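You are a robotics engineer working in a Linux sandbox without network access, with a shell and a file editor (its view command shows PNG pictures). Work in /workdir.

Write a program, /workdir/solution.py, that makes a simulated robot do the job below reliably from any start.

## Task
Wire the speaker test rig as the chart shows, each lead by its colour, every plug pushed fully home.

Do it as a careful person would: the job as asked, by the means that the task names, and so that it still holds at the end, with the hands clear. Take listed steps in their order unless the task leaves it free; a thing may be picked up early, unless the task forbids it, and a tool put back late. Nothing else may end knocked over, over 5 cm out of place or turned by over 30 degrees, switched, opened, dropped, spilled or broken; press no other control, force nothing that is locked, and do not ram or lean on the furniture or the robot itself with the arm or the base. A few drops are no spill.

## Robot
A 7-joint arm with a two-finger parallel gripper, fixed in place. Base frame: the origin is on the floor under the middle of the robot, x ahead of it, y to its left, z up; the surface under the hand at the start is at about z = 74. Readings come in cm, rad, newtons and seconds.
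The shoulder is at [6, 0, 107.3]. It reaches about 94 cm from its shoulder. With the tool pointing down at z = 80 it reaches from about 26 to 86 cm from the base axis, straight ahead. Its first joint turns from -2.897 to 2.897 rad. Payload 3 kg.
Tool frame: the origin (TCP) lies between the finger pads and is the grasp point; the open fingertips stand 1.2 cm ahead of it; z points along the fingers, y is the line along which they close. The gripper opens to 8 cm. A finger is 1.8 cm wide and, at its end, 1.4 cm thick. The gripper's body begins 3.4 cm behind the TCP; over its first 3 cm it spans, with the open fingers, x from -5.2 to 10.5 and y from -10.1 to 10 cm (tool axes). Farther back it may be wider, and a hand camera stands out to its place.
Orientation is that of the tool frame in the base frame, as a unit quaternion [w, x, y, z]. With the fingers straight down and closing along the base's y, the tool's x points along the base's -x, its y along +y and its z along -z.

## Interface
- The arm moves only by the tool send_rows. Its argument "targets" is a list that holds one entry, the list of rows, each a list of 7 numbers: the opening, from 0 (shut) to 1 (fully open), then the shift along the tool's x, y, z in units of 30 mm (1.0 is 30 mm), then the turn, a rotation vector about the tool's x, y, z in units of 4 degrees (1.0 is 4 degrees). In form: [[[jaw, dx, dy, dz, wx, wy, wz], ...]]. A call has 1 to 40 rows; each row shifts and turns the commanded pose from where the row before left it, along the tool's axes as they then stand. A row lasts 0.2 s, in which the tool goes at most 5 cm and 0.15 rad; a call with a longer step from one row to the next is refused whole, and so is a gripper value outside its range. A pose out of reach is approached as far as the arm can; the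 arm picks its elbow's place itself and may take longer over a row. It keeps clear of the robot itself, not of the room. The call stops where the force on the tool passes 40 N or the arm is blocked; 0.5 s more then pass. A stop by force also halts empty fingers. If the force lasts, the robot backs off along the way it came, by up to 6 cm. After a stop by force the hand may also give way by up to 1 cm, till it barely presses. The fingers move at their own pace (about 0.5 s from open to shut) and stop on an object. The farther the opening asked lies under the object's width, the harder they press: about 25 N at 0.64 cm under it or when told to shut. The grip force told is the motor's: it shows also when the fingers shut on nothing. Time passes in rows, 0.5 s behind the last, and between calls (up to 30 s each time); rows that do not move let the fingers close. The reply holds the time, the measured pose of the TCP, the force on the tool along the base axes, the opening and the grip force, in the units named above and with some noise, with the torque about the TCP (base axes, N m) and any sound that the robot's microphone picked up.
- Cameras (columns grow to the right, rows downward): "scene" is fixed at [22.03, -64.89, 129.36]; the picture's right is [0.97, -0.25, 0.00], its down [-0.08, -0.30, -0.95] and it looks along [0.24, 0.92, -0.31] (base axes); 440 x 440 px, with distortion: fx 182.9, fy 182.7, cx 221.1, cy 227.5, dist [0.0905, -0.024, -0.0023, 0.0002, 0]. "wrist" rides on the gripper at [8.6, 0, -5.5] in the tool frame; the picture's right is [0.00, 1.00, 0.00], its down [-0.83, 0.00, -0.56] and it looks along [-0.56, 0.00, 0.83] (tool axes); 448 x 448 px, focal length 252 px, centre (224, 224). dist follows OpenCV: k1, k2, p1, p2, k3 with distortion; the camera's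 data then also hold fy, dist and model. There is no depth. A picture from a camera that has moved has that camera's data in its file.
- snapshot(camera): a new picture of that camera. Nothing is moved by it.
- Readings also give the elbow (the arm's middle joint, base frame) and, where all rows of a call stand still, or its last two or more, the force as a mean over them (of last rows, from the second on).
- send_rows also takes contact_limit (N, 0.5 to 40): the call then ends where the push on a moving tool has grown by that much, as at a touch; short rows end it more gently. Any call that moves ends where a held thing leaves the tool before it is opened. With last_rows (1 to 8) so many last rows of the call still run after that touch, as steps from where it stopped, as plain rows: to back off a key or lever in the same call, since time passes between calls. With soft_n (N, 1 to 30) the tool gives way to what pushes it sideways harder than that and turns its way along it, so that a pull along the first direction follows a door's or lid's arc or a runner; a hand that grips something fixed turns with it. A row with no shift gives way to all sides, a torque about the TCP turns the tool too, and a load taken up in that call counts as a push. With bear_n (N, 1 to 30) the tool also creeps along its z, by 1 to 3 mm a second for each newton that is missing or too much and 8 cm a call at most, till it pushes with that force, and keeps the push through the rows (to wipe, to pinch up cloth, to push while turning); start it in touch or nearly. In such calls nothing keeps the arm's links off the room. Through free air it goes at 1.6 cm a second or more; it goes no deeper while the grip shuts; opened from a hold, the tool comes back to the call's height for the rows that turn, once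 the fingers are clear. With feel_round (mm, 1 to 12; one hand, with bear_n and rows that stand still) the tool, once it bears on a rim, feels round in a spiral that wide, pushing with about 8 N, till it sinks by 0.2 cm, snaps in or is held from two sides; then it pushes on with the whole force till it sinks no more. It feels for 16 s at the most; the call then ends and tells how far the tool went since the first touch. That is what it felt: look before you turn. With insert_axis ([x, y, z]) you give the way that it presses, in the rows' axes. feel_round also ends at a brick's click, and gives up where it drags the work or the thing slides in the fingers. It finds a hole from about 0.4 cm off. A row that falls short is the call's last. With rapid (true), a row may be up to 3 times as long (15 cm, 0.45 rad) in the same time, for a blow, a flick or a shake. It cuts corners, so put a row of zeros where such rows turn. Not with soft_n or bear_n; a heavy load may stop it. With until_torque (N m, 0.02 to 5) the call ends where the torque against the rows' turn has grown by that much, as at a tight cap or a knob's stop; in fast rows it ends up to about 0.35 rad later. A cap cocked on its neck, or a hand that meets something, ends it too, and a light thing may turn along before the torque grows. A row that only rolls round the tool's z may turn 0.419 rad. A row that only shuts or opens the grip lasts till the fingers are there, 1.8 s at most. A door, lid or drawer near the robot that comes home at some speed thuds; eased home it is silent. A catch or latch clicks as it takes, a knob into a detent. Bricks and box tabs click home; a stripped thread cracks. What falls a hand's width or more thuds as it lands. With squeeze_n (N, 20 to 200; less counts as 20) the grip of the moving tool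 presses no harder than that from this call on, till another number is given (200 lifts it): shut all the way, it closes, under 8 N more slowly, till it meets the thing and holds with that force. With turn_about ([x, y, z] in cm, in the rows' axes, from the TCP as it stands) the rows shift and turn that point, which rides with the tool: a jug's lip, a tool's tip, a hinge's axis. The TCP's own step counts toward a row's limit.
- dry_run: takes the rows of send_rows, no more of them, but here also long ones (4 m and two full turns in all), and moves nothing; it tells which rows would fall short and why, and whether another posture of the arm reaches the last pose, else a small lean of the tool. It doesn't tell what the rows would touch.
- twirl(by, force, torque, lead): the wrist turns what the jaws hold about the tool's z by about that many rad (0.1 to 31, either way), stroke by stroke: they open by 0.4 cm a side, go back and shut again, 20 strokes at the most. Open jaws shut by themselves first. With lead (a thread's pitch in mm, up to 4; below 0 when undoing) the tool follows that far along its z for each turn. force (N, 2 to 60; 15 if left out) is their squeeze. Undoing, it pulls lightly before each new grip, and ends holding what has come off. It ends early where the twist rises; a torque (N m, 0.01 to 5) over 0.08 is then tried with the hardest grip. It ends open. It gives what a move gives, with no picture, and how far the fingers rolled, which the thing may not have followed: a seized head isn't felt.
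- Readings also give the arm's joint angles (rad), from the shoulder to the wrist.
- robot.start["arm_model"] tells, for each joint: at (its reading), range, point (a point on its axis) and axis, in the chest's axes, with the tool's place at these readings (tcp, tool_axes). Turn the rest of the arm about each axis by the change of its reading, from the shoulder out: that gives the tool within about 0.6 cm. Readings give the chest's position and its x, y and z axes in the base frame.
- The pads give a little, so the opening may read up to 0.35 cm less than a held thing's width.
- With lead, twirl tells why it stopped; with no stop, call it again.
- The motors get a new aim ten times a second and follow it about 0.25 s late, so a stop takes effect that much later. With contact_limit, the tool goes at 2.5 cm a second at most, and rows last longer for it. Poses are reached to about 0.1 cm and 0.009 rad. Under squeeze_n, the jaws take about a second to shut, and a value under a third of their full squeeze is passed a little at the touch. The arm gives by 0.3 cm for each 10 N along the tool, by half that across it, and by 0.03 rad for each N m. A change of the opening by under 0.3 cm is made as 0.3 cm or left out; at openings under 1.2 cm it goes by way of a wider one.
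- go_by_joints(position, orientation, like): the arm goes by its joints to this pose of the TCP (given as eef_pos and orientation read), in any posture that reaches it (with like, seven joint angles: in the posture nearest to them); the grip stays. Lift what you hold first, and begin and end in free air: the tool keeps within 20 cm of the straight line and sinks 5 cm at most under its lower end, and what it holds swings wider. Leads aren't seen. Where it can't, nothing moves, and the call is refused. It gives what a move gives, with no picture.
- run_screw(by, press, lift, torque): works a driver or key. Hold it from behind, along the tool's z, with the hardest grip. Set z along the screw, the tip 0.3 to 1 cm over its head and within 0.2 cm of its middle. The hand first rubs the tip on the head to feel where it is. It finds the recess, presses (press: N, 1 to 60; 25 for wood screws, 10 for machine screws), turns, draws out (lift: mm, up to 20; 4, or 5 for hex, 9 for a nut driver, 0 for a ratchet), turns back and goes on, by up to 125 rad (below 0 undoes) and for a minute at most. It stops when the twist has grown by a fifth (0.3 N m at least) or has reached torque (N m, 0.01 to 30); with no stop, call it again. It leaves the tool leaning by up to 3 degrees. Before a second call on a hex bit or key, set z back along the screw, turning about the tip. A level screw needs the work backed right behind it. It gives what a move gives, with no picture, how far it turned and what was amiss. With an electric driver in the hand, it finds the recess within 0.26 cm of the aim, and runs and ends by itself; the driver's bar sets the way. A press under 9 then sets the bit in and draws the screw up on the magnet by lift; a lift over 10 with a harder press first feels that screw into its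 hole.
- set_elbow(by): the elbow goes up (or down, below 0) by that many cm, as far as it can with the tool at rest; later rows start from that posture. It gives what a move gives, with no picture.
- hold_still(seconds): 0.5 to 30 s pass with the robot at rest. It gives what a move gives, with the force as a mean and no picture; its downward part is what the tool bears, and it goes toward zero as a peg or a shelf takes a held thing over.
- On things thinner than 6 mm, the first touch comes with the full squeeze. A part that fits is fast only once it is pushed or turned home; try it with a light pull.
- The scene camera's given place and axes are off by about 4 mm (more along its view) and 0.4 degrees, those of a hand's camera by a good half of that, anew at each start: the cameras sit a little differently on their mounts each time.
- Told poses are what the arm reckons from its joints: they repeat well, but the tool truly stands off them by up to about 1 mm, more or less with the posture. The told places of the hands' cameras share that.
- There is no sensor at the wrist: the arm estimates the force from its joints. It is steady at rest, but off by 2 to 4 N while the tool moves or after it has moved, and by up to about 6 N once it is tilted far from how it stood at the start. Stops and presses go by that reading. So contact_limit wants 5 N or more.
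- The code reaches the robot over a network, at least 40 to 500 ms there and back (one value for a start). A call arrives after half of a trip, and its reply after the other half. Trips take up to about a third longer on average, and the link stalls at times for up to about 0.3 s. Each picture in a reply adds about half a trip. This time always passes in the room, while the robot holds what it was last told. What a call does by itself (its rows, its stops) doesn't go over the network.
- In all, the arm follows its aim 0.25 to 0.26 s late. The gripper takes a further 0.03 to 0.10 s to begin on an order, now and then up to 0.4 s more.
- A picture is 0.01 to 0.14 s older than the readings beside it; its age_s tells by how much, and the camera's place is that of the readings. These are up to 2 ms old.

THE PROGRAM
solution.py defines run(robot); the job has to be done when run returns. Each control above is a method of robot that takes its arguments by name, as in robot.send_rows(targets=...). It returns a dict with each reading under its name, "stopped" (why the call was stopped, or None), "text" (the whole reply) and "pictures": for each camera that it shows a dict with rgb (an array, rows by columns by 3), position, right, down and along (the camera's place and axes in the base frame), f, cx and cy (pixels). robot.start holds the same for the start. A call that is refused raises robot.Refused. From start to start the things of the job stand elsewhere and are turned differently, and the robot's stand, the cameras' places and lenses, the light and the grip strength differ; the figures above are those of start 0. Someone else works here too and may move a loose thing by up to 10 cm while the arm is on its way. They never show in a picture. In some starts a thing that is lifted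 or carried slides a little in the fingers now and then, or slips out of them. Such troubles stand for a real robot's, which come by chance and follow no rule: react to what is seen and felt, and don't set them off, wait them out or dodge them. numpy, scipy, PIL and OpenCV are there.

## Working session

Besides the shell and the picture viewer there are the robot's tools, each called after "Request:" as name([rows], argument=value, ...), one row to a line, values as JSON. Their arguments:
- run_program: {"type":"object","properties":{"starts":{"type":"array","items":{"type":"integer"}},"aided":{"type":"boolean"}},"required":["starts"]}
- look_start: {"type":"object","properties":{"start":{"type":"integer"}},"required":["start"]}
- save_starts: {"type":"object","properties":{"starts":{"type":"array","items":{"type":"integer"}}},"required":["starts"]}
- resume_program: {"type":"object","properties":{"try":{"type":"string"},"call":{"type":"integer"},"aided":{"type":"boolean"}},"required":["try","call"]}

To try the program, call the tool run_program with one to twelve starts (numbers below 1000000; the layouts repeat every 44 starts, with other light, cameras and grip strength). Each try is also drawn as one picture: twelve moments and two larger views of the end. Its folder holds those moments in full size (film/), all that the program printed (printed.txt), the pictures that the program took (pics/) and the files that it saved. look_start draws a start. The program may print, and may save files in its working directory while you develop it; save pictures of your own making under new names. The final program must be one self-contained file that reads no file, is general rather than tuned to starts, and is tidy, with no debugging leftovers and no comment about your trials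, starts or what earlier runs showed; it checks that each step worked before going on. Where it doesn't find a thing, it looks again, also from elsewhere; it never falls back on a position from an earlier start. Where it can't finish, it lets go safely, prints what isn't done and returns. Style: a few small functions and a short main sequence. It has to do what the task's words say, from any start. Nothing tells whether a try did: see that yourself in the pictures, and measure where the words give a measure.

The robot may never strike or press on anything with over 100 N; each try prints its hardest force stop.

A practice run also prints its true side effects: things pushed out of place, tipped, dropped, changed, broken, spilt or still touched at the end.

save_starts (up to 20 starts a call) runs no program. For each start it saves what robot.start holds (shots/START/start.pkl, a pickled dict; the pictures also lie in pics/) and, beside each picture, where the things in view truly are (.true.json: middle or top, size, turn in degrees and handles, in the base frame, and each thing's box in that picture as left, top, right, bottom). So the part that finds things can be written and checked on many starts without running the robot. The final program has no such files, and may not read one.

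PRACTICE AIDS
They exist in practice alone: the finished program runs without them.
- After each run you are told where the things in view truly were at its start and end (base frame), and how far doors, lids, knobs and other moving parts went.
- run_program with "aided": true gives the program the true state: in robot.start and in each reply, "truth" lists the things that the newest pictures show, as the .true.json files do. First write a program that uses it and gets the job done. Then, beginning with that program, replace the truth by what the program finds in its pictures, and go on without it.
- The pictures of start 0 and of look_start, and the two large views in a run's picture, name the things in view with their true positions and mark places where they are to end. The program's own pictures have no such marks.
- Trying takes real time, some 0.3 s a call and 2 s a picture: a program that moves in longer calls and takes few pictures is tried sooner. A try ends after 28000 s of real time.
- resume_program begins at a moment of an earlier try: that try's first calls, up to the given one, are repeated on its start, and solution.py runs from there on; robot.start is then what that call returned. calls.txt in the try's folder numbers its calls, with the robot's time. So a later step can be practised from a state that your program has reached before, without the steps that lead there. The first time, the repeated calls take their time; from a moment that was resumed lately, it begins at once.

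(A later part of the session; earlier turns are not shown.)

```bash
cd /workdir && cat src/c_plug.py src/d_plan.py
```

```text
# ---------------------------------------------------------------- finding plugs and cables

def outline(view, pose):
    """Points of the body's inner box along its outline, and the outline's normals in the picture."""
    pixels = view.project(CORNERS @ frame(*pose[3:]).T + pose[:3])
    hull = cv2.convexHull(pixels.astype(np.float32), returnPoints=False)[:, 0]
    points, normals = [], []
    for i, j in zip(hull, np.roll(hull, -1)):
        side = pixels[j] - pixels[i]
        normal = np.array([side[1], -side[0]]) / (np.hypot(*side) + 1e-9)
        count = int(np.clip(round(np.hypot(*side) / 2), 1, 12))
        for share in (np.arange(count) + 0.5) / count:
            points.append(CORNERS[i] + share * (CORNERS[j] - CORNERS[i]))
            normals.append(normal * np.sign(normal @ (pixels[i] - pixels.mean(0))))
    return np.array(points), np.array(normals)


def rim(view, pose, points, normals):
    placed = points @ frame(*pose[3:]).T + pose[:3]
    return view.project(placed) + normals * (ROUND * view.focal / distance(placed, view.place))[:, None]


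def find_edges(look, colour, pose, reach):
    """For each outline point the nearby edge of the plug's colour, and how sure it is."""
    points, normals = outline(look, pose)
    start = rim(look, pose, points, normals)
    offsets = np.arange(-reach - 2, reach + 2.1, 0.5)
    pixels = start[:, None] + offsets[:, None] * normals[:, None]
    sideways = (normals @ [[0, 1], [-1, 0]])[:, None]
    neutral = np.exp(np.insert(HUE['white'], 1, 0))
    values = np.mean([pick(look.colour, pixels + k * sideways) for k in (-1.5, 0, 1.5)], axis=0) / neutral
    tint = pick(look.tint[colour], pixels)
    offsets, inner, outer = offsets[4:-4], tint[:, :-8], tint[:, 8:]
    step = values[:, 2:-6] - values[:, 6:-2]
    grey = step.mean(2)
    tone = distance(step, grey[..., None])
    if colour == 'white':
        slope = strength = np.hypot(2 * tone, 0.5 * grey)
    else:
        hue = np.insert(np.subtract(HUE[colour], HUE['white']), 1, 0)
        hue = (hue - hue.mean()) / distance(hue, hue.mean())
        slope = np.hypot(tone, 0.3 * grey)
        fading = np.log((values[:, :-8] + 1e-3) / (values[:, 8:] + 1e-3)) @ hue
        strength = 0.6 * np.maximum(fading, 0) * slope / (slope.max(1, keepdims=True) + 1e-6)
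    score = np.sqrt(strength) * (0.5 + np.maximum(inner - outer, 0)) * (1 - 0.8 * outer)
    score *= np.exp(-0.25 * (offsets / reach) ** 2)
    near = np.abs(np.arange(len(offsets)) - score.argmax(1)[:, None]) <= 3
    peak = (np.maximum(slope - 0.6 * (slope * near).max(1, keepdims=True), 0) + 1e-9) * near
    edges = start + (peak @ offsets / peak.sum(1))[:, None] * normals
    return points, normals, edges, ramp(score.max(1), 0.06, 0.16) * ((start > 3) & (start < 444)).all(1)


def fit_body(looks, colour, guess, slack, reaches=(7, 5, 3, 2)):
    """Fit a plug's pose to its outlines; also gives the share of the outline that was found."""
    pose, stiffness = np.array(guess, float), np.array(slack, float) ** -2
    nudges = np.diag([0.01] * 3 + [0.2] * 3)

    def gaps(pose):
        return np.concatenate([((rim(look, pose, points, normals) - edges) * normals).sum(1)
                               for look, (points, normals, edges, _) in zip(looks, found)])

    for reach in reaches:
        found = [find_edges(look, colour, pose, reach) for look in looks]
        sure = np.concatenate([edge[3] for edge in found])
        slopes = np.array([(gaps(pose + nudge) - gaps(pose)) / nudge.sum() for nudge in nudges])
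        for _ in range(3):
            gap = gaps(pose)
            weighted = slopes * sure / (1 + (gap / (0.4 * reach)) ** 2) ** 2
            pose -= np.linalg.solve(weighted @ slopes.T + np.diag(stiffness),
                                    weighted @ gap + (pose - guess) * stiffness)
    return pose, float(np.mean(sure * np.exp(-(gaps(pose) / 1.2) ** 2)))


def spot_plugs(look, colour):
    """Rough poses of thick patches of a colour that have a cable at one end only."""
    grid = np.stack(np.meshgrid(np.arange(-38, 0, 0.15), np.arange(-73, 11, 0.15), LYING_Z), -1)[:, :, 0]
    marks = np.array([(x, y, 0, 1 / 12) for x in (-1.2, -0.4, 0.4, 1.2) for y in (-0.45, 0, 0.45)]
                     + [(x, 0, 0, 0.5 / 4) for x in (-2.1, -2.6, -3.1, -3.6)]
                     + [(x, 0, 0, -0.7 / 3) for x in (2.7, 3.1, 3.5)]
                     + [(x, y, 0, -0.6 / 8) for x in (-3, -1, 1, 2.6) for y in (-1.5, 1.5)])
    headings = np.arange(-180, 180, 10.0)
    turned = np.array([marks[:, :3] @ frame(heading).T for heading in headings])
    shifts = 0.3 * np.array(list(product(range(-3, 4), range(-3, 4), [0])))
    tint = look.tint[colour] * look.open_bench
    thick = cv2.erode(pick(tint, look.project(grid)), cv2.getStructuringElement(cv2.MORPH_ELLIPSE, (7, 7)))
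    thick = cv2.GaussianBlur(thick, (0, 0), 4)
    for middle in grid[(thick == cv2.dilate(thick, np.ones((13, 13)))) & (thick > 0.08)]:
        scores = pick(tint, look.project(middle + shifts[:, None, None] + turned)) @ marks[:, 3]
        i, j = np.unravel_index(scores.argmax(), scores.shape)
        if scores[i, j] > 0.75:
            yield Plug(colour, np.array([*(middle + shifts[i]), headings[j], 0, 0]), scores[i, j])


def cable_behind(looks, colour, pose):
    """How much more of its colour the looks show behind a body than ahead of it."""
    ends = [[body_point(pose, side * x) for x in (2.1, 2.6, 3.1, 3.6)] for side in (1, -1)]
    ahead, behind = np.swapaxes([pick(look.tint[colour], look.project(ends)) for look in looks], 0, 1)
    return (behind.min(0).mean() + behind.mean()) / 2 - ahead.min(0).mean()


def find_plugs(looks, colour):
    """The plugs of a colour that lie on the bench, the surest first."""
    fits, found = [], []
    for rough in (plug for look in looks for plug in spot_plugs(look, colour)):
        showing = [look for look in looks if look.sees(rough.pose[:3])]
        if showing:
            pose, share = fit_body(showing, colour, rough.pose, (2, 2, 0.3, 30, 6, 8))
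            score = rough.score + 2 * share + cable_behind(showing, colour, pose) + 0.15 * np.cos(np.radians(pose[3]))
            fits += [Plug(colour, pose, score)] if share > 0.45 and score > 2.8 else []
    for plug in sorted(fits, key=lambda plug: -plug.score):
        if all(segment_distance(plug.pose[:2], body_point(other.pose, -1.5)[:2], body_point(other.pose, 1.5)[:2]) > 1.0
               for other in found):
            found.append(plug)
    return found


def trace_cables(looks, colour):
    """Points along the cables of a colour, placed in depth by two looks."""
    heights = np.arange(CABLE_Z, SOCKET_Z + 1.5, 0.125)
    tints = [look.tint[colour] * look.open_bench for look in looks]
    traced = [np.zeros((0, 3))]
    for this, other in ((0, 1), (1, 0)):
        depth = cv2.distanceTransform((tints[this] > 0.5).astype(np.uint8), cv2.DIST_L2, 5)
        ridge = np.argwhere((depth > 1) & (depth > cv2.dilate(depth, np.ones((3, 3))) - 0.3))[:, ::-1]
        if len(ridge):
            rays = np.stack([looks[this].at_height(ridge, height) for height in heights], 1)
            pixels = looks[other].project(rays)
            match = pick(cv2.GaussianBlur(tints[other], (0, 0), 1.6), pixels)
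            level = (match > 0.93 * match.max(1, keepdims=True)).argmax(1)
            level[(match.max(1) < 0.4) | (level < 3)] = 0
            sure = (match.max(1) > 0.4) | (pick(looks[other].open_bench, pixels)[:, 0] < 0.5)
            traced.append(rays[np.arange(len(rays)), level][sure])
    return np.unique(np.round(np.concatenate(traced) * 4), axis=0) / 4


def front_pitch(look, pose):
    """A held plug's pitch, from the first change of tone between the box's face and the body."""
    rear = body_point(pose, -1.5)
    pitches = pose[4] + np.arange(28, -20, -0.5)
    edge = np.array([(2.98, y, 0.68) for y in np.linspace(-0.48, 0.48, 17)])
    values = pick(look.colour, look.project([rear + edge @ frame(0, pitch).T for pitch in pitches]))
    grey = values.mean(2)
    lit = cv2.erode(ramp(grey / np.median(grey[:24]), 0.7, 0.85), np.ones((5, 3))) + 0.02
    rows = np.log((values * lit[..., None]).sum(1))
    tone = rows - rows.mean(1, keepdims=True)
    steps = [distance(tone[i + 1:i + 5].mean(0), tone[i - 5:i - 1].mean(0)) for i in range(5, len(tone) - 5)]
    for i, step in enumerate(steps):
        if step > 0.024 and step == max(steps[max(0, i - 4):i + 5]):
            return pitches[i + 5]
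    return pose[4]


def measure_held(look, colour, guess):
    """The held plug's pose in the hand's frame, from a look in that frame at a box's face, or None."""
    shifts = [(0, 0), (0, 0.3), (0, -0.3), (0.6, 0.3), (-0.6, -0.3), (0.4, 0.6), (-0.4, -0.6), (-1, -0.7)]
    fits = [fit_body([look], colour, guess + [x, 0, z, 0, pitch, 0], (0.4, 0.4, 0.4, 0.4, 6, 0.6), (6, 3, 2))
            for x, z in shifts for pitch in (-14, -7, 0, 7, 14)]
    pose, share = max(fits, key=lambda fit: fit[1] - 0.004 * abs(fit[0][4] - guess[4]))
    print('   held', pose.round(2), round(share, 2), 'guess', guess.round(2), 'front %.1f' % front_pitch(look, pose))  #D
    if share < 0.45:
        return None
    pitch = front_pitch(look, pose)
    return np.array([*(body_point(pose, -1.5) + 1.5 * frame(0, pitch)[:, 0]), 0, pitch, 0])


class Bench:
    """What is known of the wiring, the filled sockets and the loose plugs."""

    def __init__(self, wiring):
        self.wiring, self.filled, self.loose, self.tries = wiring, set(), [], Counter()

    def empty_sockets(self, colour):
        return [s for s in range(10) if self.wiring[s] == colour and s not in self.filled]

    def plugs(self, colour):
        return [plug for plug in self.loose if plug.colour == colour]

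    def lacks_plugs(self):
        return any(len(self.plugs(colour)) < len(self.empty_sockets(colour)) for colour in HUE)

    def update(self, looks):
        unseen = [plug for plug in self.loose if not any(look.sees(plug.pose[:3]) for look in looks)]
        self.loose = []
        for colour in HUE:
            wanted = len(self.empty_sockets(colour))
            found = find_plugs(looks, colour) if wanted else []
            found += [plug for plug in unseen if plug.colour == colour
                      and all(distance(plug.pose[:2], new.pose[:2]) > 3 for new in found)]
            self.loose += sorted(found, key=lambda plug: -plug.score)[:wanted]

    def forget(self, plug):
        self.loose = [other for other in self.loose if other is not plug]


def look_down(arm, x, y, height=92):
    """A look at the bench around x, y, as nearly from above as the arm reaches."""
    arm.rise(BOX_TOP + 6)
    if arm.width < 8:
        arm.set_jaws(8)
    for tilt in (-10, 0, 10, 20):
        if arm.travel([np.clip(x - 3, -26, -12) - 0.3 * (tilt + 10), np.clip(y, -64, 7), height], frame(0, tilt)):
            break
    return arm.look()


def search_bench(arm, bench):
    """Look over the whole bench, from other places again as long as a plug is missing."""
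    for x, height, across in ((-14, 96, (-9, -31, -53)), (-8, 92, (0, -20, -42, -60)), (-24, 94, (-5, -25, -45, -60))):
        order = sorted(across, reverse=bool(arm.place[1] > -30))
        bench.update([look_down(arm, x, y, height) for y in order])
        if not bench.lacks_plugs():
            return


# ---------------------------------------------------------------- planning

def pair_up(bench):
    """Give each loose plug a socket, such that no lead crosses itself."""
    jobs = []
    for colour in HUE:
        plugs = sorted(bench.plugs(colour), key=lambda plug: -body_point(plug.pose, -3)[1])
        sockets = bench.empty_sockets(colour)
        if len(plugs) == 1:
            sockets.sort(key=lambda socket: abs(SOCKET_Y[socket] - plugs[0].pose[1]))
        jobs += zip(plugs, sockets)
    return [(plug, socket) for plug, socket in jobs if bench.tries[socket] < MOST_TRIES]


def next_job(bench):
    """The plug and socket to do next, so that cables come to lie over few plugs that are still loose."""
    jobs = pair_up(bench)
    places = np.array([body_point(plug.pose, -0.5)[:2] for plug, _ in jobs])

    @lru_cache(None)
    def covering(job, finishes_lead):
        plug, socket = jobs[job]
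        own, other = sorted((SOCKET_Y[s] for s in range(10) if bench.wiring[s] == plug.colour),
                            key=lambda y: y != SOCKET_Y[socket])
        bend = (own + other) / 2 if finishes_lead else np.mean([body_point(end.pose, -15)[1] for end in bench.plugs(plug.colour)])
        path = np.array([(-2, own), (-11, own), (-19, bend), (-11, other), (-2, other)][:5 if finishes_lead else 3])
        gap = np.min([segment_distance(places, a, b) for a, b in zip(path, path[1:])], axis=0)
        cost = np.exp(-(gap / 3) ** 2) * (0.6 + 0.4 * ramp(places[:, 0], -14, -8))
        beyond = (places[:, 1] - own) * np.sign(other - own)
        return np.where([end.colour == plug.colour for end, _ in jobs], 1.5 * ramp(beyond, 7, 1), cost)

    @lru_cache(None)
    def cheapest(left):
        options = []
        for job in left:
            rest = left - {job}
            ends = Counter(jobs[other][0].colour for other in rest)
            cost = covering(job, jobs[job][0].colour not in ends)[list(rest)].sum() + 0.2 * list(ends.values()).count(1)
            cost += 0.1 * max(0, bench.tries[jobs[job][1]] - 3) * len(rest) + 0.0001 * job * len(rest)
            options.append((cost + cheapest(rest)[0], job))
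        return min(options, default=(0, None))

    next_job.dbg = jobs, covering, cheapest  #D
    return jobs[cheapest(frozenset(range(len(jobs))))[1]]


def follow_cable(cable, pose):
    """Places and headings along the first stretch of a plug's cable."""
    place, heading, stretch = body_point(pose, -3.0), pose[3], []
    for _ in range(7):
        near = cable[(distance(cable[:, :2], (place - frame(heading)[:, 0])[:2]) < 0.6) & (cable[:, 2] < place[2] + 0.9)]
        if not len(near):
            break
        step = place - near.mean(0)
        place, heading = near.mean(0), heading + 0.6 * wrap(np.degrees(np.arctan2(step[1], step[0])) - heading)
        stretch.append((place, heading))
    return stretch


def obstacles_around(plug, bench, looks):
    """Points on everything else that lies near a plug, and the plug's own stretch of cable."""
    points, stretch = [], []
    for colour in HUE:
        cable = trace_cables(looks, colour)
        if colour == plug.colour:
            stretch = follow_cable(cable, plug.pose)
            path = [body_point(plug.pose, 4.6), body_point(plug.pose, -3)] + [place for place, _ in stretch]
            for a, b in zip(path, path[1:]):
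                cable = cable[(segment_distance(cable[:, :2], a[:2], b[:2]) > 0.7) | (cable[:, 2] > b[2] + 1.5)]
        points.append(cable)
    for other in bench.loose:
        if other is not plug:
            shape = [(x, y, 0.45) for x in np.arange(-1.4, 1.5, 0.2) for y in (-0.45, 0, 0.45)]
            shape += [(x, 0, 0.1) for x in np.arange(-3, HALF_BODY + PIN[bench.wiring.index(other.colour)], 0.2)]
            points.append(np.array(shape) @ frame(*other.pose[3:]).T + other.pose[:3])
    points = np.concatenate(points)
    return points[distance(points[:, :2], plug.pose[:2]) < 22], stretch


def hand_is_clear(grip, filled):
    """Whether the hand keeps off the boxes and the plugs in them."""
    axes = frame(grip.heading, grip.tilt)
    hull = [(x, side * y, z) for x, y, z in ((1.7, 10, 3.4), (-1.7, 10, 3.4), (3.2, 10, 9), (-3.2, 10, 9), (5.2, 2, 4.4),
                                             (-10.5, 4, 4.4), (0.9, 3.2, -1.2)) for side in (-1, 1)]
    x, _, z = (np.array(hull) @ axes.T + grip.place).T
    if max(0, grip.side * axes[0, 1]) + x[z < BOX_TOP + 3].max() > -0.4:
        return False
    shape = [(-4.6, 0, 0)] + [(x, y, 0.7) for x in (-3.2, -1.6) for y in (-0.7, 0.7)]
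    plugs = np.array([socket_place(socket) + point for socket in filled for point in shape]).reshape(-1, 3)
    x, y, z = ((plugs - grip.place) @ axes).T
    across = np.abs(y - grip.side / 2) - abs(grip.side) / 2
    on_finger = (np.abs(x) < 1.25) & (across < grip.width / 2 + 1.9 + 0.27 * z)
    on_palm = (np.abs(x) < 2) & (across < 10.3) & (z > 3.2)
    return not (on_finger | on_palm).any()


def crowding(obstacles, grip):
    """How much the fingers would land on or shut in; cables higher up are merely pushed aside."""
    x, y, z = ((obstacles - grip.place) @ frame(grip.heading, grip.tilt)).T
    z = z + 1.2
    low = ramp(z, grip.hover + 1.3, grip.hover + 0.5)
    coming_down = ramp(np.abs(y - grip.side), 2.0, 1.5) * ramp(z, grip.hover - 0.3, grip.hover)
    opened = ramp(np.abs(y) - grip.width / 2, 2.0, 1.5) * ramp(z, -0.25, 0) * (0.05 + 0.95 * low)
    return (ramp(np.abs(x), 1.5, 1.0) * np.maximum(coming_down, opened)).sum() / 10


def fingertip_drop(tilt):
    return 1.2 * np.cos(np.radians(tilt)) + 0.9 * np.sin(np.radians(tilt))


def grip_options(plug, stretch, least_tilt):
    """Ways to take a plug: by its body, fit for plugging in, or else just to shift it."""
    tilts = sorted({max(least_tilt, tilt) for tilt in (15, 20, 26)})
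    turns = np.sign(plug.pose[3]) * np.array([0, 10, 20, 30, -15])
    for back, lift, narrow, turn, tilt in product((0.5, 0.2, 0.9, 1.3, -0.6, 2.0), (0, 0.45), (None, 0, -1, 1), turns, tilts):
        fit = 0 < back < 1.5
        width = 1.4 / np.cos(np.radians(turn)) + 1.8 * np.tan(np.radians(abs(turn))) + (1.6 if narrow is None else 0.9)
        place = body_point(plug.pose, -back) + frame(plug.pose[3])[:, 1] * 0.2 * (narrow or 0)
        place[2] = max(place[2], LYING_Z) - 0.48 + lift + fingertip_drop(tilt)
        cost = 0.3 * abs(back - 0.5) + 0.4 * lift + 0.01 * abs(turn) + 0.015 * (tilt - tilts[0])
        cost += (0 if narrow is None else 0.08 + 0.05 * abs(narrow)) + (0 if fit else 0.7)
        yield Grip(cost, place, plug.pose[3] - turn, tilt, width, 1.65 - lift, 0, fit)
        if abs(plug.pose[3]) > 100 and not turn:
            yield Grip(cost + 0.7, place, wrap(plug.pose[3] + 180), tilt, width, 1.65 - lift, 0, False)
    for k, (place, heading) in enumerate(stretch):
        for turn, tilt in product(np.sign(heading) * np.array([0, 25]), (8, 20)):
            spot = np.array([*place[:2], max(BENCH + 0.03, place[2] - 0.6) + fingertip_drop(tilt)])
            yield Grip(1.3 + 0.06 * k + 0.01 * (abs(turn) + tilt), spot, heading - turn, tilt, 2.2, 1.0, 0, False)


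def choose_grip(arm, bench, plug, socket, obstacles, stretch):
    """The least crowded grip that the arm reaches; later tries at a socket vary the choice."""
    chance = np.random.default_rng(bench.tries[socket])
    obstacles = obstacles[distance(obstacles[:, :2], body_point(plug.pose, -3)[:2]) < 13]
    grips = []
    for straight, side in product(grip_options(plug, stretch, least_tilt(arm, socket)), (0, 1, -1, 2.2, -2.2)):
        grip = straight._replace(side=side)
        if hand_is_clear(grip, bench.filled):
            luck = chance.uniform(0, 0.25) * min(3, max(0, bench.tries[socket] - 2))
            grips.append(grip._replace(cost=grip.cost + 0.05 * abs(side) + 2 * crowding(obstacles, grip) + luck))
    beyond = []
    for grip in sorted(grips, key=lambda grip: grip.cost):
        if not any(grip.tilt <= other.tilt and abs(grip.heading - other.heading) < 5
                   and distance(grip.place, other.place) < 2 for other in beyond):
            if arm.reaches(grip.place, frame(grip.heading, grip.tilt)):
                return grip
            beyond.append(grip)
    return None


def free_spot(arm, plug, socket, obstacles):
    """A pose near a plug where it would lie clear of other things, pointing more at the boxes."""
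    heading = plug.pose[3] - np.clip(plug.pose[3], -90, 90)
    options = []
    for x, y in product(np.arange(-24, -10), plug.pose[1] + np.arange(-9, 10)):
        pose = np.array([x, y, LYING_Z, heading, 0, 0])
        ahead, across, height = ((obstacles - pose[:3]) @ frame(heading)).T
        beside = ramp(np.abs(ahead + 0.5), 3.5, 2) * ramp(np.abs(across), 4.2, 2.5)
        beneath = ramp(np.abs(ahead - 0.5), 5, 4) * ramp(np.abs(across), 1.5, 0.8)
        cost = np.sqrt((beside + beneath) @ (0.2 + 0.8 * ramp(height, 2.5, 1.5)) / 10)
        cost += 0.05 * distance(pose[:2], plug.pose[:2]) + 0.03 * abs(y - SOCKET_Y[socket])
        if -66 < y < 4:
            options.append((cost, tuple(pose)))
    for _, pose in sorted(options)[:40:4]:
        if arm.reaches(np.add(pose[:3], UP), frame(0, 15)):
            return np.array(pose)
    return plug.pose
```

```bash
cd /workdir && cat src/e_act.py src/z_dev.py; cat tools/build.sh tools/ed.py tools/dev.py tools/show.py tools/pr.sh tools/sum.py
```

```text
# ---------------------------------------------------------------- handling

def socket_axes(arm, socket, tilt):
    """The hand's axes for a socket, rolled about the plug as far as reach demands, or None."""
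    for roll in (0, 8, 15, 20):
        bearing = arm.rig.from_base([0, 0, 0])[1] - SOCKET_Y[socket]
        axes = frame(0, 0, -np.sign(bearing) * roll) @ frame(0, tilt)
        if arm.reaches(socket_place(socket) + [-0.3, 0, 1], axes):
            return axes
    return None


@lru_cache(None)
def least_tilt(arm, socket):
    return next((tilt for tilt in (15, 20, 24) if socket_axes(arm, socket, tilt - 1) is not None), 28)


def let_go(arm):
    """Open just enough and draw the hand off along the fingers."""
    arm.move(arm.place)
    arm.set_jaws(arm.state['opening'] + 1.3)
    arm.creep(arm.place + 3 * arm.axes[:, 2])


def withdraw(arm):
    """Rise towards the boxes, so that a cable that hangs on the fingers slips off."""
    for width in (8, 1.5, 8, 4):
        start = arm.place
        if arm.creep([max(start[0], -8), start[1], 98], limit=9) or not arm.state['stopped']:
            return
        print('   hooked', arm.place.round(1))  #D
        arm.move([max(arm.place[0], -6), arm.place[1], max(arm.place[2] - 6, BOX_TOP + 2)], frame(0, -10), step=1)
        arm.set_jaws(width)
    raise Stuck('a lead hangs on the hand')


def take(arm, plug, grip):
    """Come down with shut fingers, open them low and grip, if the plug still lies there."""
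    axes = frame(grip.heading, grip.tilt)
    hover = grip.place + grip.hover * axes[:, 2]
    entry = hover + grip.side * axes[:, 1]
    arm.width = 0
    if not (arm.move(entry + 11 * axes[:, 2], axes) and arm.move(entry + 5 * axes[:, 2], step=1.5, settle=1)):
        return False
    pose, share = fit_body([arm.look()], plug.colour, plug.pose, (0.3, 1, 0.05, 10, 2, 4))
    print('   above', (pose - plug.pose).round(2), round(share, 2))  #D
    if grip.fit and (share < 0.3 or distance(pose[:2], plug.pose[:2]) > 0.7):
        return False
    if not arm.creep(entry, limit=8):
        return False
    arm.width = grip.width
    if arm.move(hover, step=0.5, settle=1, contact_limit=10):
        arm.creep(grip.place, limit=8)
    short = distance(arm.place, grip.place)
    print('   short %.2f' % short)  #D
    return short < 0.8 and arm.set_jaws(0) > 0.08


def draw_out(arm, grip):
    """Bring what was gripped out from under other leads: back and straight, just over the bench."""
    place = arm.place + 1.6 * UP
    aside = place + grip.side * arm.axes[:, 1]
    halfway = frame(grip.heading / 2, grip.tilt)
    back = [min(aside[0], -10.7), aside[1], place[2]]
    return arm.creep(place) and arm.creep((aside + back) / 2, halfway) and arm.creep(back, frame(0, grip.tilt))


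def put_down(arm, plug, grip, spot):
    """Lay what the hand holds on the bench so that the plug comes to lie at a spot."""
    turn = spot[3] - plug.pose[3]
    place = spot[:3] + frame(turn) @ (grip.place - plug.pose[:3])
    axes = frame(0 if grip.fit else grip.heading + turn, grip.tilt)
    print('   put down at', spot[[0, 1, 3]].round(1))  #D
    if arm.place[2] > grip.place[2] + 2:
        arm.creep(arm.place - AHEAD)
        height = BOX_TOP
    else:
        height = grip.place[2] + 1.4
    arm.creep([*arm.place[:2], height])
    arm.creep([*place[:2], height], axes, limit=12)
    arm.creep([*arm.place[:2], max(place[2], BENCH + fingertip_drop(grip.tilt)) + 0.1], limit=7)


def push_home(arm, home, calm):
    """Push on until the plug bears hard, and harder if the hand is still short of the x of home."""
    aim = arm.place + 0.5 * AHEAD
    for _ in range(14):
        if not arm.move(aim, step=0.2, settle=2):
            return
        push, wanted = calm - arm.force[0], 25 if arm.place[0] > home - 0.3 else 32
        if push > wanted or arm.place[0] > min(home + 0.7, -1.3):
            break
        aim = aim + AHEAD * np.clip(0.035 * (wanted + 2 - push), 0.1, 0.6)
    print('   push %.1f, past home %.2f' % (push, arm.place[0] - home))  #D


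def plug_in(arm, colour, socket, held):
    """Carry the held plug to its socket and push it home; False if it is still loose in the hand."""
    hole, pin = socket_place(socket), PIN[socket]

    def place_for(offset):
        return hole + offset - axes @ body_point(held, HALF_BODY + pin)

    axes = socket_axes(arm, socket, -held[4])
    if axes is None or not (arm.creep([*arm.place[:2], BOX_TOP]) and arm.creep(place_for([-5.5, 0, 3.3]), axes)
                            and arm.creep(place_for([-2, 0, 2]))):
        return False
    for bias in (0, 0.3, -0.3):
        if not arm.creep(place_for([-2, 0, -1]), axes):
            return False
        look, calm = arm.look(), arm.force[0]
        held = measure_held(look.seen_from(arm.place, arm.axes), colour, held)
        if held is None or not 5 < -held[4] < 33 or body_point(held, HALF_BODY)[0] < 1.45:
            return False
        seen = find_hole(look, socket, 0.6)
        hole, axes = hole if seen is None else seen, socket_axes(arm, socket, -held[4])
        print('   hole', None if seen is None else (seen - socket_place(socket)).round(2))  #D
        if axes is None:
            return False
        if not (arm.creep(place_for([-1.2, 0, bias]), axes) and arm.creep(place_for([-0.4, 0, bias]))):
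            continue
        check_truth(arm, colour, socket, held)  #D
        along = HAND_TO_TOOL @ axes.T @ AHEAD
        arm.send(arm.still_rows(3), bear_n=14, feel_round=5, insert_axis=[float(v) for v in along])
        depth = arm.place[0] - place_for(0)[0]
        print('   feel', (arm.place - place_for(0)).round(2), arm.state['stopped'])  #D
        if depth > 0.55:
            push_home(arm, place_for(0)[0] + pin, calm)
            print('   depth', (arm.place - place_for(0)).round(2), arm.state['stopped'])  #D
            return True
        arm.move(arm.place - 1.5 * AHEAD, step=0.5)
    return False


def gap_at(looks, colour, socket):
    """How far the plug in a socket stands off the box's face, or None if there is no plug."""
    fits = [fit_body(looks, colour, [-HALF_BODY - gap, SOCKET_Y[socket], SOCKET_Z, 0, 0, roll],
                     (1, 0.2, 0.01, 0.5, 0.5, 15), (5, 3, 2)) for gap in (0, 0.6, 1.2, 2) for roll in (0, 30, -30)]
    pose, share = max(fits, key=lambda fit: fit[1])
    print('   gap', socket, colour, '%.2f' % (-HALF_BODY - pose[0]), 'share %.2f' % share, 'dy %.2f roll %.0f' % (pose[1] - SOCKET_Y[socket], pose[5]), len(looks))  #D
    return -HALF_BODY - pose[0] if share > 0.4 else None


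def push_again(arm, socket, gap):
    """Take a plug that sits in its socket and push it home."""
    axes = socket_axes(arm, socket, least_tilt(arm, socket))
    if axes is None:
        return
    place = socket_place(socket) - (gap + 2.2) * AHEAD + 0.8 * axes[:, 2]
    arm.width = 3.0
    arm.move(place + 4 * axes[:, 2], axes, step=2)
    if arm.creep(place, limit=8) and arm.set_jaws(0) > 1:
        push_home(arm, place[0] + gap, arm.force[0])
    let_go(arm)


def make_sure(arm, bench, socket):
    """Look at a plug that was just let go, and push again while it isn't home."""
    for again in (True, True, False):
        gap = gap_at([arm.look()], bench.wiring[socket], socket)
        if gap is None:
            return
        bench.filled.add(socket)
        if gap < HOME_GAP:
            return
        if again:
            push_again(arm, socket, gap)


def work_on(arm, bench, plug, socket, looks):
    """One try at a plug: plug it in if it can be gripped well, or else shift it to a better place."""
    obstacles, stretch = obstacles_around(plug, bench, looks)
    grip = choose_grip(arm, bench, plug, socket, obstacles, stretch)
    note(arm, 'plan', plug=plug, socket=socket, grip=grip, obstacles=obstacles, stretch=stretch)  #D
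    print('==', len(arm.robot.log), plug.colour, socket, plug.pose.round(1), grip and 'cost %.2f at %s head %.0f tilt %d w %.1f side %.1f %s' % (grip.cost, (frame(plug.pose[3]).T @ (grip.place - plug.pose[:3])).round(1), grip.heading, grip.tilt, grip.width, grip.side, 'fit' if grip.fit else 'SHIFT'))  #D
    if grip is None:
        return
    plugged = False
    if take(arm, plug, grip):
        print('   opening %.2f force %.0f' % (arm.state['opening'], arm.state['grasp_force']))  #D
        middle = arm.axes.T @ (plug.pose[:3] - arm.place) * [1, 0, 1]
        plugged = (grip.fit and 1.1 < arm.state['opening'] < 1.6 and draw_out(arm, grip)
                   and plug_in(arm, plug.colour, socket, np.array([*middle, 0, -grip.tilt, 0])))
        if not plugged and arm.state['opening'] > 0.08:
            put_down(arm, plug, grip, free_spot(arm, plug, socket, obstacles))
    let_go(arm)
    if plugged:
        bench.forget(plug)
        make_sure(arm, bench, socket)
    else: print('   NOT PLUGGED')  #D
    withdraw(arm)


def plug_in_loose_ends(arm, bench):
    searched_with = None
    while True:
        if bench.lacks_plugs() and (searched_with != len(bench.filled) or not bench.loose):
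            searched_with = len(bench.filled)
            search_bench(arm, bench)
        if not pair_up(bench):
            return
        wanted, socket = next_job(bench)
        x, y = wanted.pose[:2]
        sides = sorted((np.clip(y, -57, 0) + side for side in (-7, 7)), key=lambda side: abs(side - arm.place[1]))
        looks = [look_down(arm, x, side) for side in sides]
        bench.update(looks)
        plug, socket = next_job(bench) if pair_up(bench) else (None, socket)
        bench.tries[socket] += 1
        if plug and distance(plug.pose[:2], (x, y)) < 9:
            work_on(arm, bench, plug, socket, looks)


def inspect_sockets(arm, bench):
    """Look at all sockets; gives the gaps of the plugs that are in them but not home."""
    looks = []
    arm.rise(BOX_TOP + 6)
    arm.set_jaws(8)
    for y in sorted(np.arange(4, -64, -9.5), reverse=bool(arm.place[1] > -30)):
        if arm.travel([-8, y, 87], frame(0, 20)):
            looks.append(arm.look())
    gaps = {socket: gap_at(sorted(looks, key=lambda look: abs(look.place[1] - SOCKET_Y[socket]))[:3], colour, socket)
            for socket, colour in enumerate(bench.wiring)}
    bench.filled = {socket for socket, gap in gaps.items() if gap is not None}
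    return {socket: gap for socket, gap in gaps.items() if gap is not None and gap > HOME_GAP}


def wire_up(arm, bench):
    for last in (False, False, False, True):
        plug_in_loose_ends(arm, bench)
        proud = inspect_sockets(arm, bench)
        if len(bench.filled) == 10 and not proud:
            return
        for socket, gap in () if last else proud.items():
            arm.rise(BOX_TOP + 6)
            arm.travel(socket_place(socket) + [-7, 0, 10], frame(0, 20))
            push_again(arm, socket, gap)
    raise Stuck(f'empty sockets: {sorted(set(range(10)) - bench.filled)}; not surely home: {sorted(proud)}')


def run(robot):
    robot = Recorder(robot)  #D
    arm = Arm(robot)
    try:
        locate_rig(arm)
        note(arm, 'rig', rig=[*arm.rig.origin[:2], arm.rig.heading], fix=arm.mount)  #D
        wire_up(arm, Bench(read_chart(arm)))
        print('All ten plugs are home.')
    except Stuck as trouble:
        print('Not done:', trouble)
    finally:  #D
        robot.save()  #D
    arm.rise(BOX_TOP + 12)


import pickle, sys
np.set_printoptions(suppress=True, linewidth=200)
class Recorder:
    def __init__(s, robot):
        s.robot, s.start, s.Refused, s.log, s.last, s.calls = robot, robot.start, robot.Refused, [], robot.start, 0
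    def send_rows(s, **k):
        s.calls += 1; s.last = s.robot.send_rows(**k)
        if s.last['stopped'] and 'bear_n' not in k: print('   [%d] stop in %s: %s' % (s.calls, sys._getframe(1).f_code.co_name and [sys._getframe(i).f_code.co_name for i in range(3, 7)], s.last['stopped'][:90]))
        if 'out of reach' in s.last['text']: print('   [%d] short in %s: %s' % (s.calls, [sys._getframe(i).f_code.co_name for i in range(3, 6)], s.last['text'].split('out of reach')[1][30:130]))
        return s.last
    def go_by_joints(s, **k):
        s.calls += 1
        if s.calls > 1000: raise Stuck('dev budget')
        s.last = s.robot.go_by_joints(**k)
        if s.last['stopped']: print('   [%d] STOP in travel: %s' % (s.calls, s.last['stopped'][:90]))
        return s.last
    def dry_run(s, **k):
        s.calls += 1; return s.robot.dry_run(**k)
    def snapshot(s, **k):
        s.calls += 1; r = s.robot.snapshot(**k)
        names = [sys._getframe(i).f_code.co_name for i in range(2, 5)]
        tag = [n for n in names if n not in ('look', 'look_from', '<listcomp>')][0]
        s.log.append(dict(tag=tag, pic=r['pictures']['wrist'], truth=r.get('truth'), call=s.calls, r={k: v for k, v in s.last.items() if k != 'pictures'}))
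        return r
    def save(s):
        print('calls', s.calls, 'pictures', sum('pic' in e for e in s.log), 'time', s.last['time_s'])
        pickle.dump(s.log, open('log.pkl', 'wb')); open('log.txt', 'w').write(''.join(LINES))
def note(arm, tag, **k):
    arm.robot.log.append(dict(tag=tag, call=arm.robot.calls, **{n: (tuple(v) if isinstance(v, tuple) else v) for n, v in k.items()}))
def check_truth(arm, colour, socket, held):
    T = [t for t in arm.robot.last.get('truth') or [] if t['name'] == colour + ' plug']
    if T:
        t = min(T, key=lambda t: distance(arm.rig.from_base(t['centre']), arm.place))
        print('   truth centre', (arm.rig.from_base(t['centre']) - socket_place(socket) + AHEAD * (t['size'][2] / 2 + 0.4)).round(2), t['tilt'], round(wrap(t['yaw'] + 90 - arm.rig.heading)))
LINES, real_print = [], print
def print(*a):
    LINES.append(' '.join(map(str, a)) + '\n')
    if str(a[0]).startswith(('All ten', 'Not done', 'calls')): real_print(*a)
#!/bin/bash
cd /workdir/src
if [ "$1" = final ]; then cat a_arm.py b_view.py c_plug.py d_plan.py e_act.py | grep -v '#D$' > ../solution.py
else cat a_arm.py b_view.py c_plug.py d_plan.py e_act.py z_dev.py > ../solution.py; fi
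python3 -m py_compile ../solution.py && wc -l ../solution.py
def sub(path, old, new):
    s=open(path).read(); assert s.count(old)==1,(path,old,s.count(old)); open(path,'w').write(s.replace(old,new))
def between(path, a, b, new):
    s=open(path).read(); i=s.index(a); j=s.index(b,i) if b else len(s); open(path,'w').write(s[:i]+new+s[j:])
A,B,C,D,E_,Z=['/workdir/src/'+n for n in ('a_arm.py','b_view.py','c_plug.py','d_plan.py','e_act.py','z_dev.py')]
import sys,time,os,glob; sys.path.insert(0,'/workdir/tools')
exec(open('/workdir/solution.py').read())
from mont import mont
def load(run):
    L=pickle.load(open(glob.glob(f'/workdir/runs/{run}/log.pkl')[0],'rb')); e=[e for e in L if e['tag']=='rig'][0]
    return L,Placing(*e['rig']),e['fix']
def rot_of(r):
    w,x,y,z=r['orientation']; return Rotation.from_quat([x,y,z,w]).as_matrix()
BGR={'white':(255,255,255),'red':(0,0,255),'blue':(255,80,0),'yellow':(0,230,255),'green':(0,200,0)}
def truths(e,rig):
    out=[]
    for t in e['truth'] or []:
        if 'plug' in t['name']:
            c=t['name'].split()[0]; h=wrap(t['yaw']+90-rig.heading); m=rig.from_base(t['centre'])
            out.append((c,m+frame(h)[:,0]*(t['size'][2]/2-(1.4 if c=='green' else 3)-1.6),h,t['tilt']))
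    return out
def upright(e): return e['pic']['rgb'][::-1,::-1,::-1].copy()
"""show.py run idx... : for a plan entry idx (as printed) show the look before, the top-down plan and the following pictures"""
import os
if os.path.exists("/workdir/v/a.png"): os.remove("/workdir/v/a.png")
exec(open('/workdir/tools/dev.py').read())
L,rig,fix=load(sys.argv[1]); ims=[];lab=[]
for a in sys.argv[2:]:
    if a[0]=='p': k=int(a[1:]); ims.append(upright(L[k])); lab.append(f"{k} {L[k]['tag']} c{L[k]['call']}"); continue
    k=int(a)-1; e=L[k]; assert e['tag']=='plan',e['tag']
    plug=Plug(*e['plug']); top=np.full((448,448,3),40,np.uint8); S=16
    px=lambda p:(int(224-(p[1]-plug.pose[1])*S),int(180-(p[0]-plug.pose[0])*S))
    cv2.line(top,(0,px([0,0])[1]),(448,px([0,0])[1]),(200,200,200),1)
    for s in range(10): cv2.putText(top,str(s),px([0.3,SOCKET_Y[s]+0.3]),0,0.5,(200,200,200))
    for p in e['obstacles']: cv2.circle(top,px(p),2,cv2.applyColorMap(np.uint8([[np.clip((p[2]-73.5)/5.5*255,0,255)]]),cv2.COLORMAP_JET)[0,0].tolist(),-1)
    F=frame(plug.pose[3]); poly=lambda P,c: cv2.polylines(top,[np.array([px(p) for p in P])],True,c,1)
    poly(np.array([(-1.6,-.7,0),(1.6,-.7,0),(1.6,0,0),(4.6,0,0),(1.6,0,0),(1.6,.7,0),(-1.6,.7,0)])@F.T+plug.pose[:3],BGR[plug.colour])
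    for p,h in e['stretch']: cv2.circle(top,px(p),3,(255,0,255),1)
    if e['grip']:
        g=Grip(*e["grip"]); G=frame(g.heading); cv2.circle(top,px(g.place+g.side*G[:,1]),4,(255,255,255),1)
        for s in(-1,1): poly(np.array([(x,s*y,0) for x,y in((-.9,g.width/2),(.9,g.width/2),(.9,g.width/2+1.4),(-.9,g.width/2+1.4))])@G.T+g.place,(255,255,255))
    ims+=[upright(L[k-1]),top]; lab+=[f'{k-1} before',f"plan {a} {plug.colour} {e['socket']} c{e['call']}"]
    for j in (k+1,k+2): ims.append(upright(L[j]) if 'pic' in L[j] else top*0); lab.append(f"{j} {L[j]['tag']}")
cv2.imwrite('/workdir/v/a.png',mont(ims,4,0.85,lab))
#!/bin/bash
# compact printed log
sed -e 's/np\.float64(\([^)]*\))/\1/g; s/np\.\(True\|False\)_/\1/g; s/array(//g; s/stopped in row [0-9]*: //; s/; the commanded.*//; s/it sank and bears again, or is held from two sides/sank/; s/the force on the tool changed by as much as was asked/contact/; s/  */ /g' /workdir/runs/$1/log.txt
"""summary of runs: only the unusual lines"""
import sys,glob,re
for d in sorted(glob.glob(f'/workdir/runs/{sys.argv[1]}*')):
    try: T=open(d+'/log.txt').read()
    except Exception: print(d,'no log'); continue
    T=re.sub(r'np\.float64\(([^)]*)\)',r'\1',T); T=re.sub(r'stopped in row \d+: ','',T); T=T.replace('the force on the tool changed by as much as was asked','contact'); T=re.sub(r'; the commanded.*','',T); T=re.sub(' +',' ',T)
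    T=T.replace('it sank and bears again, or is held from two sides','sank')
    head,*blocks=re.split(r'(?m)^== ',T)
    print('#',d.split('/')[-1],' | '.join(l[:110] for l in head.strip().split('\n')),'| order',''.join(b.split()[2] for b in blocks))
    for b in blocks:
        L=b.strip().split('\n'); fin=[l for l in L if re.match(r' gap .* 3$',l)]; L=[l for l in L if l not in fin]
        cost=re.search(r'cost ([\d.]+)',L[0])
        odd=not cost or float(cost.group(1))>0.9 or any(w in b for w in('NOT PL','stop in','STOP','short in','hooked','refused')) or sum(l.startswith(' gap') for l in L)!=1 or sum(l.startswith(' feel') for l in L)!=1
        if odd: print('  ',' |'.join(re.sub(r"guess \[.*\]|share|, last adv.*|'move', |'creep', |, 'work_on'|, 'plug_in_loose_ends'|None",'',l) for l in L if not l.startswith((' truth','All ten','calls',' hole')))[:620])
        if fin: print('   final',' '.join(l.split()[3]+('' if float(l.split()[5])>0.55 else '(%s)'%l.split()[5]) for l in fin), [l for l in L if l.startswith(('All','Not','calls'))])
```

```bash
cd /workdir && bash tools/pr.sh 015_start11 | cut -c1-220 | sed -n '1,200p' | grep -v "truth centre" | head -130
```

```text
 lookout 46 0
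 lookout 46 25
cal [44.673 60.112 45.016 0.175 -0.062 -0.095 -0.003 -0.002 0. ] 28 0.15
== 16 red 3 [ -4.6 -10.2 74.7 19. 1.6 0.5] cost 0.00 at [-0.5 0. 0.9] head 19 tilt 15 w 3.0 side 0.0 fit
 above [ 0.06 -0.01 -0.03 -0.03 -1.02 0.21] 0.76
 short 0.06
 opening 1.33 force 26
 held [ 0.56 -0.15 -1.22 -0.01 -12.78 0.05] 0.81 guess [ 0.22 -0. -1.04 0. -15. 0. ] front -13.3
 hole [ 0. -0. 0.03]
 feel [ 1.92 -0.03 -0.04] sank
 push 26.8, past home 0.18
 depth [ 3.18 -0.03 -0.08] None
 gap 3 red 0.04 share 0.72 dy -0.01 roll -3 1
== 22 red 1 [-6.9 -3.7 74.8 19.6 0.5 1.6] cost 0.00 at [-0.5 0. 0.9] head 20 tilt 15 w 3.0 side 0.0 fit
 above [ 0.07 -0.01 -0.03 -0.55 -0.72 0.04] 0.78
 short 0.09
 opening 1.32 force 26
 held [ 0.55 -0.11 -1.3 0.14 -15.41 0.02] 0.78 guess [ 0.26 -0. -1.08 0. -15. 0. ] front -14.9
 hole [0. 0.01 0. ]
 feel [ 1.92 -0. -0.03] sank
 push 28.4, past home 0.17
 depth [ 3.17 -0. -0.11] None
 gap 1 red 0.08 share 0.70 dy -0.00 roll -3 1
== 28 white 0 [ -9.6 -25. 74.8 0.6 0.8 1. ] cost 0.13 at [-0.5 0.2 0.9] head 1 tilt 15 w 2.3 side 0.0 fit
 above [ 0.01 -0.02 -0.02 -0.1 -0.95 -0.67] 0.86
 short 0.07
 opening 1.33 force 26
 held [ 0.4 -0.08 -1.15 -0.03 -13.3 0.06] 0.7 guess [ 0.25 -0. -1.08 0. -15. 0. ] front -14.3
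 hole [ 0. 0.03 -0.01]
 feel [ 1.99 0.04 -0.09] sank
 push 26.9, past home 0.10
 depth [ 3.1 0.05 -0.09] None
 gap 0 white 0.07 share 0.80 dy 0.00 roll -1 1
== 34 white 2 [-10.5 -30.9 74.8 -63. 0.5 6.6] cost 0.00 at [-0.5 0. 0.9] head -63 tilt 15 w 3.0 side 0.0 fit
 above [ 0.03 0.11 0. -0. 0.5 -2.54] 0.8
 short 0.10
 opening 1.32 force 26
 held [ 0.31 -0.11 -1.16 -0.02 -14.04 0.04] 0.8 guess [ 0.23 0. -1.09 0. -15. 0. ] front -14.0
 hole [0. 0.01 0.02]
 feel [1.75 0.03 0.05] sank
 push 28.4, past home 0.08
 depth [ 3.08 0. -0.06] None
 gap 2 white 0.03 share 0.81 dy -0.00 roll -0 1
== 40 yellow 7 [-12.5 -34.8 74.7 -35.2 0.5 4. ] cost 0.00 at [-0.5 0. 1. ] head -35 tilt 15 w 3.0 side 0.0 fit
 above [ 0.03 -0.01 -0.01 -0.17 -0.25 -2.55] 0.84
 short 0.07
 opening 1.34 force 26
 held [ 0.4 -0.1 -1.12 0.18 -14.61 -0.09] 0.81 guess [ 0.23 -0. -1.09 0. -15. 0. ] front -15.1
 hole [ 0. -0. 0.01]
 feel [ 2.09 -0.02 -0.02] sank
 push 26.4, past home 0.12
 depth [ 3.12 -0.04 -0.06] None
 gap 7 yellow 0.06 share 0.70 dy -0.04 roll -4 1
== 46 yellow 5 [-12.5 -15.2 75. -24.7 -5.2 -3.6] cost 5.18 at [-0.9 0. 1. ] head 5 tilt 15 w 4.3 side 0.0 fit
 above [ 0.08 0.03 -0.01 -4.12 -0.77 1.21] 0.67
 short 0.06
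 opening 1.33 force 26
 [225] stop in ['move', 'creep', 'plug_in', 'work_on']: contact
 put down at [-11. -22.2 0. ]
 [230] stop in ['move', 'creep', 'put_down', 'work_on']: contact
 NOT PLUGGED
== 50 yellow 5 [-11.2 -20.6 76.1 -15.3 8.8 3.7] cost 3.09 at [-4.5 -0.5 -0.6] head 2 tilt 20 w 2.2 side 0.0 SHIFT
 above [-0.1 0.03 -0.02 2.15 -0.45 0.71] 0.73
 short 0.04
 opening 0.28 force 26
 put down at [-12. -25.6 0. ]
 [250] stop in ['move', 'creep', 'put_down', 'work_on']: contact
 NOT PLUGGED
== 54 yellow 5 [-12.2 -18.4 74.7 32.6 -0.5 -9.2] cost 1.47 at [-4. 0.1 1.3] head 29 tilt 8 w 2.2 side -1.0 SHIFT
 above [ 0.22 0.04 0.01 -2.84 0.12 1.48] 0.51
 short 0.06
 opening 0.28 force 26
 put down at [-12. -24.4 0. ]
 [272] stop in ['move', 'creep', 'put_down', 'work_on']: contact
 NOT PLUGGED
== 58 yellow 5 [-11.2 -18.9 74.6 36.2 -0.1 -9.3] cost 1.46 at [-5. 0.2 0.7] head 33 tilt 8 w 2.2 side 0.0 SHIFT
 above [-0.25 -0.03 -0.01 5.97 -0.31 0.41] 0.38
 short 0.08
 opening 0.28 force 26
 put down at [-11. -25.9 0. ]
 [294] stop in ['move', 'creep', 'put_down', 'work_on']: contact
 NOT PLUGGED
== 62 yellow 5 [-13. -17.8 75. 72.3 -0.5 -16.4] cost 1.43 at [-4. 0.3 1.2] head 61 tilt 8 w 2.2 side 0.0 SHIFT
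 above [ 0.06 -0.04 -0.01 -1.56 -0.87 -1.26] 0.72
 short 0.09
 opening 0.28 force 26
 put down at [-13. -24.8 0. ]
 [316] stop in ['move', 'creep', 'put_down', 'work_on']: contact
 NOT PLUGGED
== 66 green 9 [-21.2 -61.4 74.7 1.7 1.6 3.6] cost 0.00 at [-0.5 -0. 0.9] head 2 tilt 15 w 3.0 side 0.0 fit
 above [ 0.08 0.03 -0.02 -0.44 -0.67 1.21] 0.68
 short 0.06
 opening 1.33 force 26
 held [ 0.45 -0.13 -1.16 0.1 -13.41 -0.01] 0.69 guess [ 0.21 0. -1.05 0. -15. 0. ] front -13.9
 hole [ 0. -0.01 0.03]
 feel [ 1.11 -0.05 -0.02] sank
 push 26.2, past home 0.15
 depth [ 1.55 -0.12 -0.11] None
 gap 9 green 0.14 share 0.76 dy 0.01 roll -2 1
== 72 green 8 [-19.3 -52.9 74.6 66.9 1.9 -9.9] cost 0.18 at [-0.5 -0. 1.5] head 67 tilt 15 w 3.0 side 0.0 fit
 above [ 0.02 0.05 -0.02 -1.08 0.11 3.12] 0.71
 short 0.11
 opening 1.33 force 26
 held [ 0.57 -0.13 -1.71 0.14 -14.04 -0.29] 0.74 guess [ 0.1 0. -1.63 0. -15. 0. ] front -14.5
 hole [ 0. -0. 0.02]
 feel [ 1.18 -0.06 -0.07] sank
 push 27.2, past home 0.25
 depth [ 1.65 -0.1 -0.13] None
 gap 8 green 0.06 share 0.62 dy -0.08 roll -5 1
== 78 blue 4 [-18.1 -41.4 74.7 35. 0.2 -2.8] cost 0.16 at [-0.5 0. 0.9] head 50 tilt 15 w 3.5 side 0.0 fit
 above [ 0.12 0.07 -0.01 1.04 0.01 8.37] 0.8
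 short 0.09
 opening 1.33 force 26
 held [ 0.59 -0.12 -1.19 0.13 -14.23 -0.1 ] 0.76 guess [ 0.16 -0. -1.07 0. -15. 0. ] front -14.7
 hole [ 0. -0. 0.03]
 feel [2. 0.01 0.02] sank
 push 26.2, past home 0.08
 depth [ 3.08 0.01 -0.06] None
 gap 4 blue 0.02 share 0.75 dy -0.01 roll -5 1
== 84 blue 6 [-13.7 -45.9 74.7 -50.9 -0.1 8.8] cost 0.00 at [-0.5 0. 0.9] head -51 tilt 15 w 3.0 side 0.0 fit
 above [ 0.07 0.01 -0.01 -0.05 0.32 -3.11] 0.78
 short 0.07
 opening 1.34 force 26
 held [ 0.43 -0.1 -1.11 0.23 -13.77 -0.14] 0.76 guess [ 0.27 -0. -1.07 0. -15. 0. ] front -14.3
 hole [ 0. -0.01 0.02]
 feel [1.89 0.03 0.02] sank
 push 26.9, past home 0.18
 depth [ 3.18 -0.02 -0.05] None
 gap 6 blue 0.24 share 0.77 dy 0.03 roll 2 1
== 90 yellow 5 [-11.9 -18.6 75.1 57.5 -4.3 -19.4] cost 1.38 at [-3.9 0.3 1.5] head 46 tilt 8 w 2.2 side 0.0 SHIFT
```

```bash
cd /workdir && python3 tools/show.py 015_start11 46 50 54 58 && ls runs/015_start11
```

```text
calls.txt
film
film.png
log.pkl
log.txt
pics
printed.txt
solution.py
```

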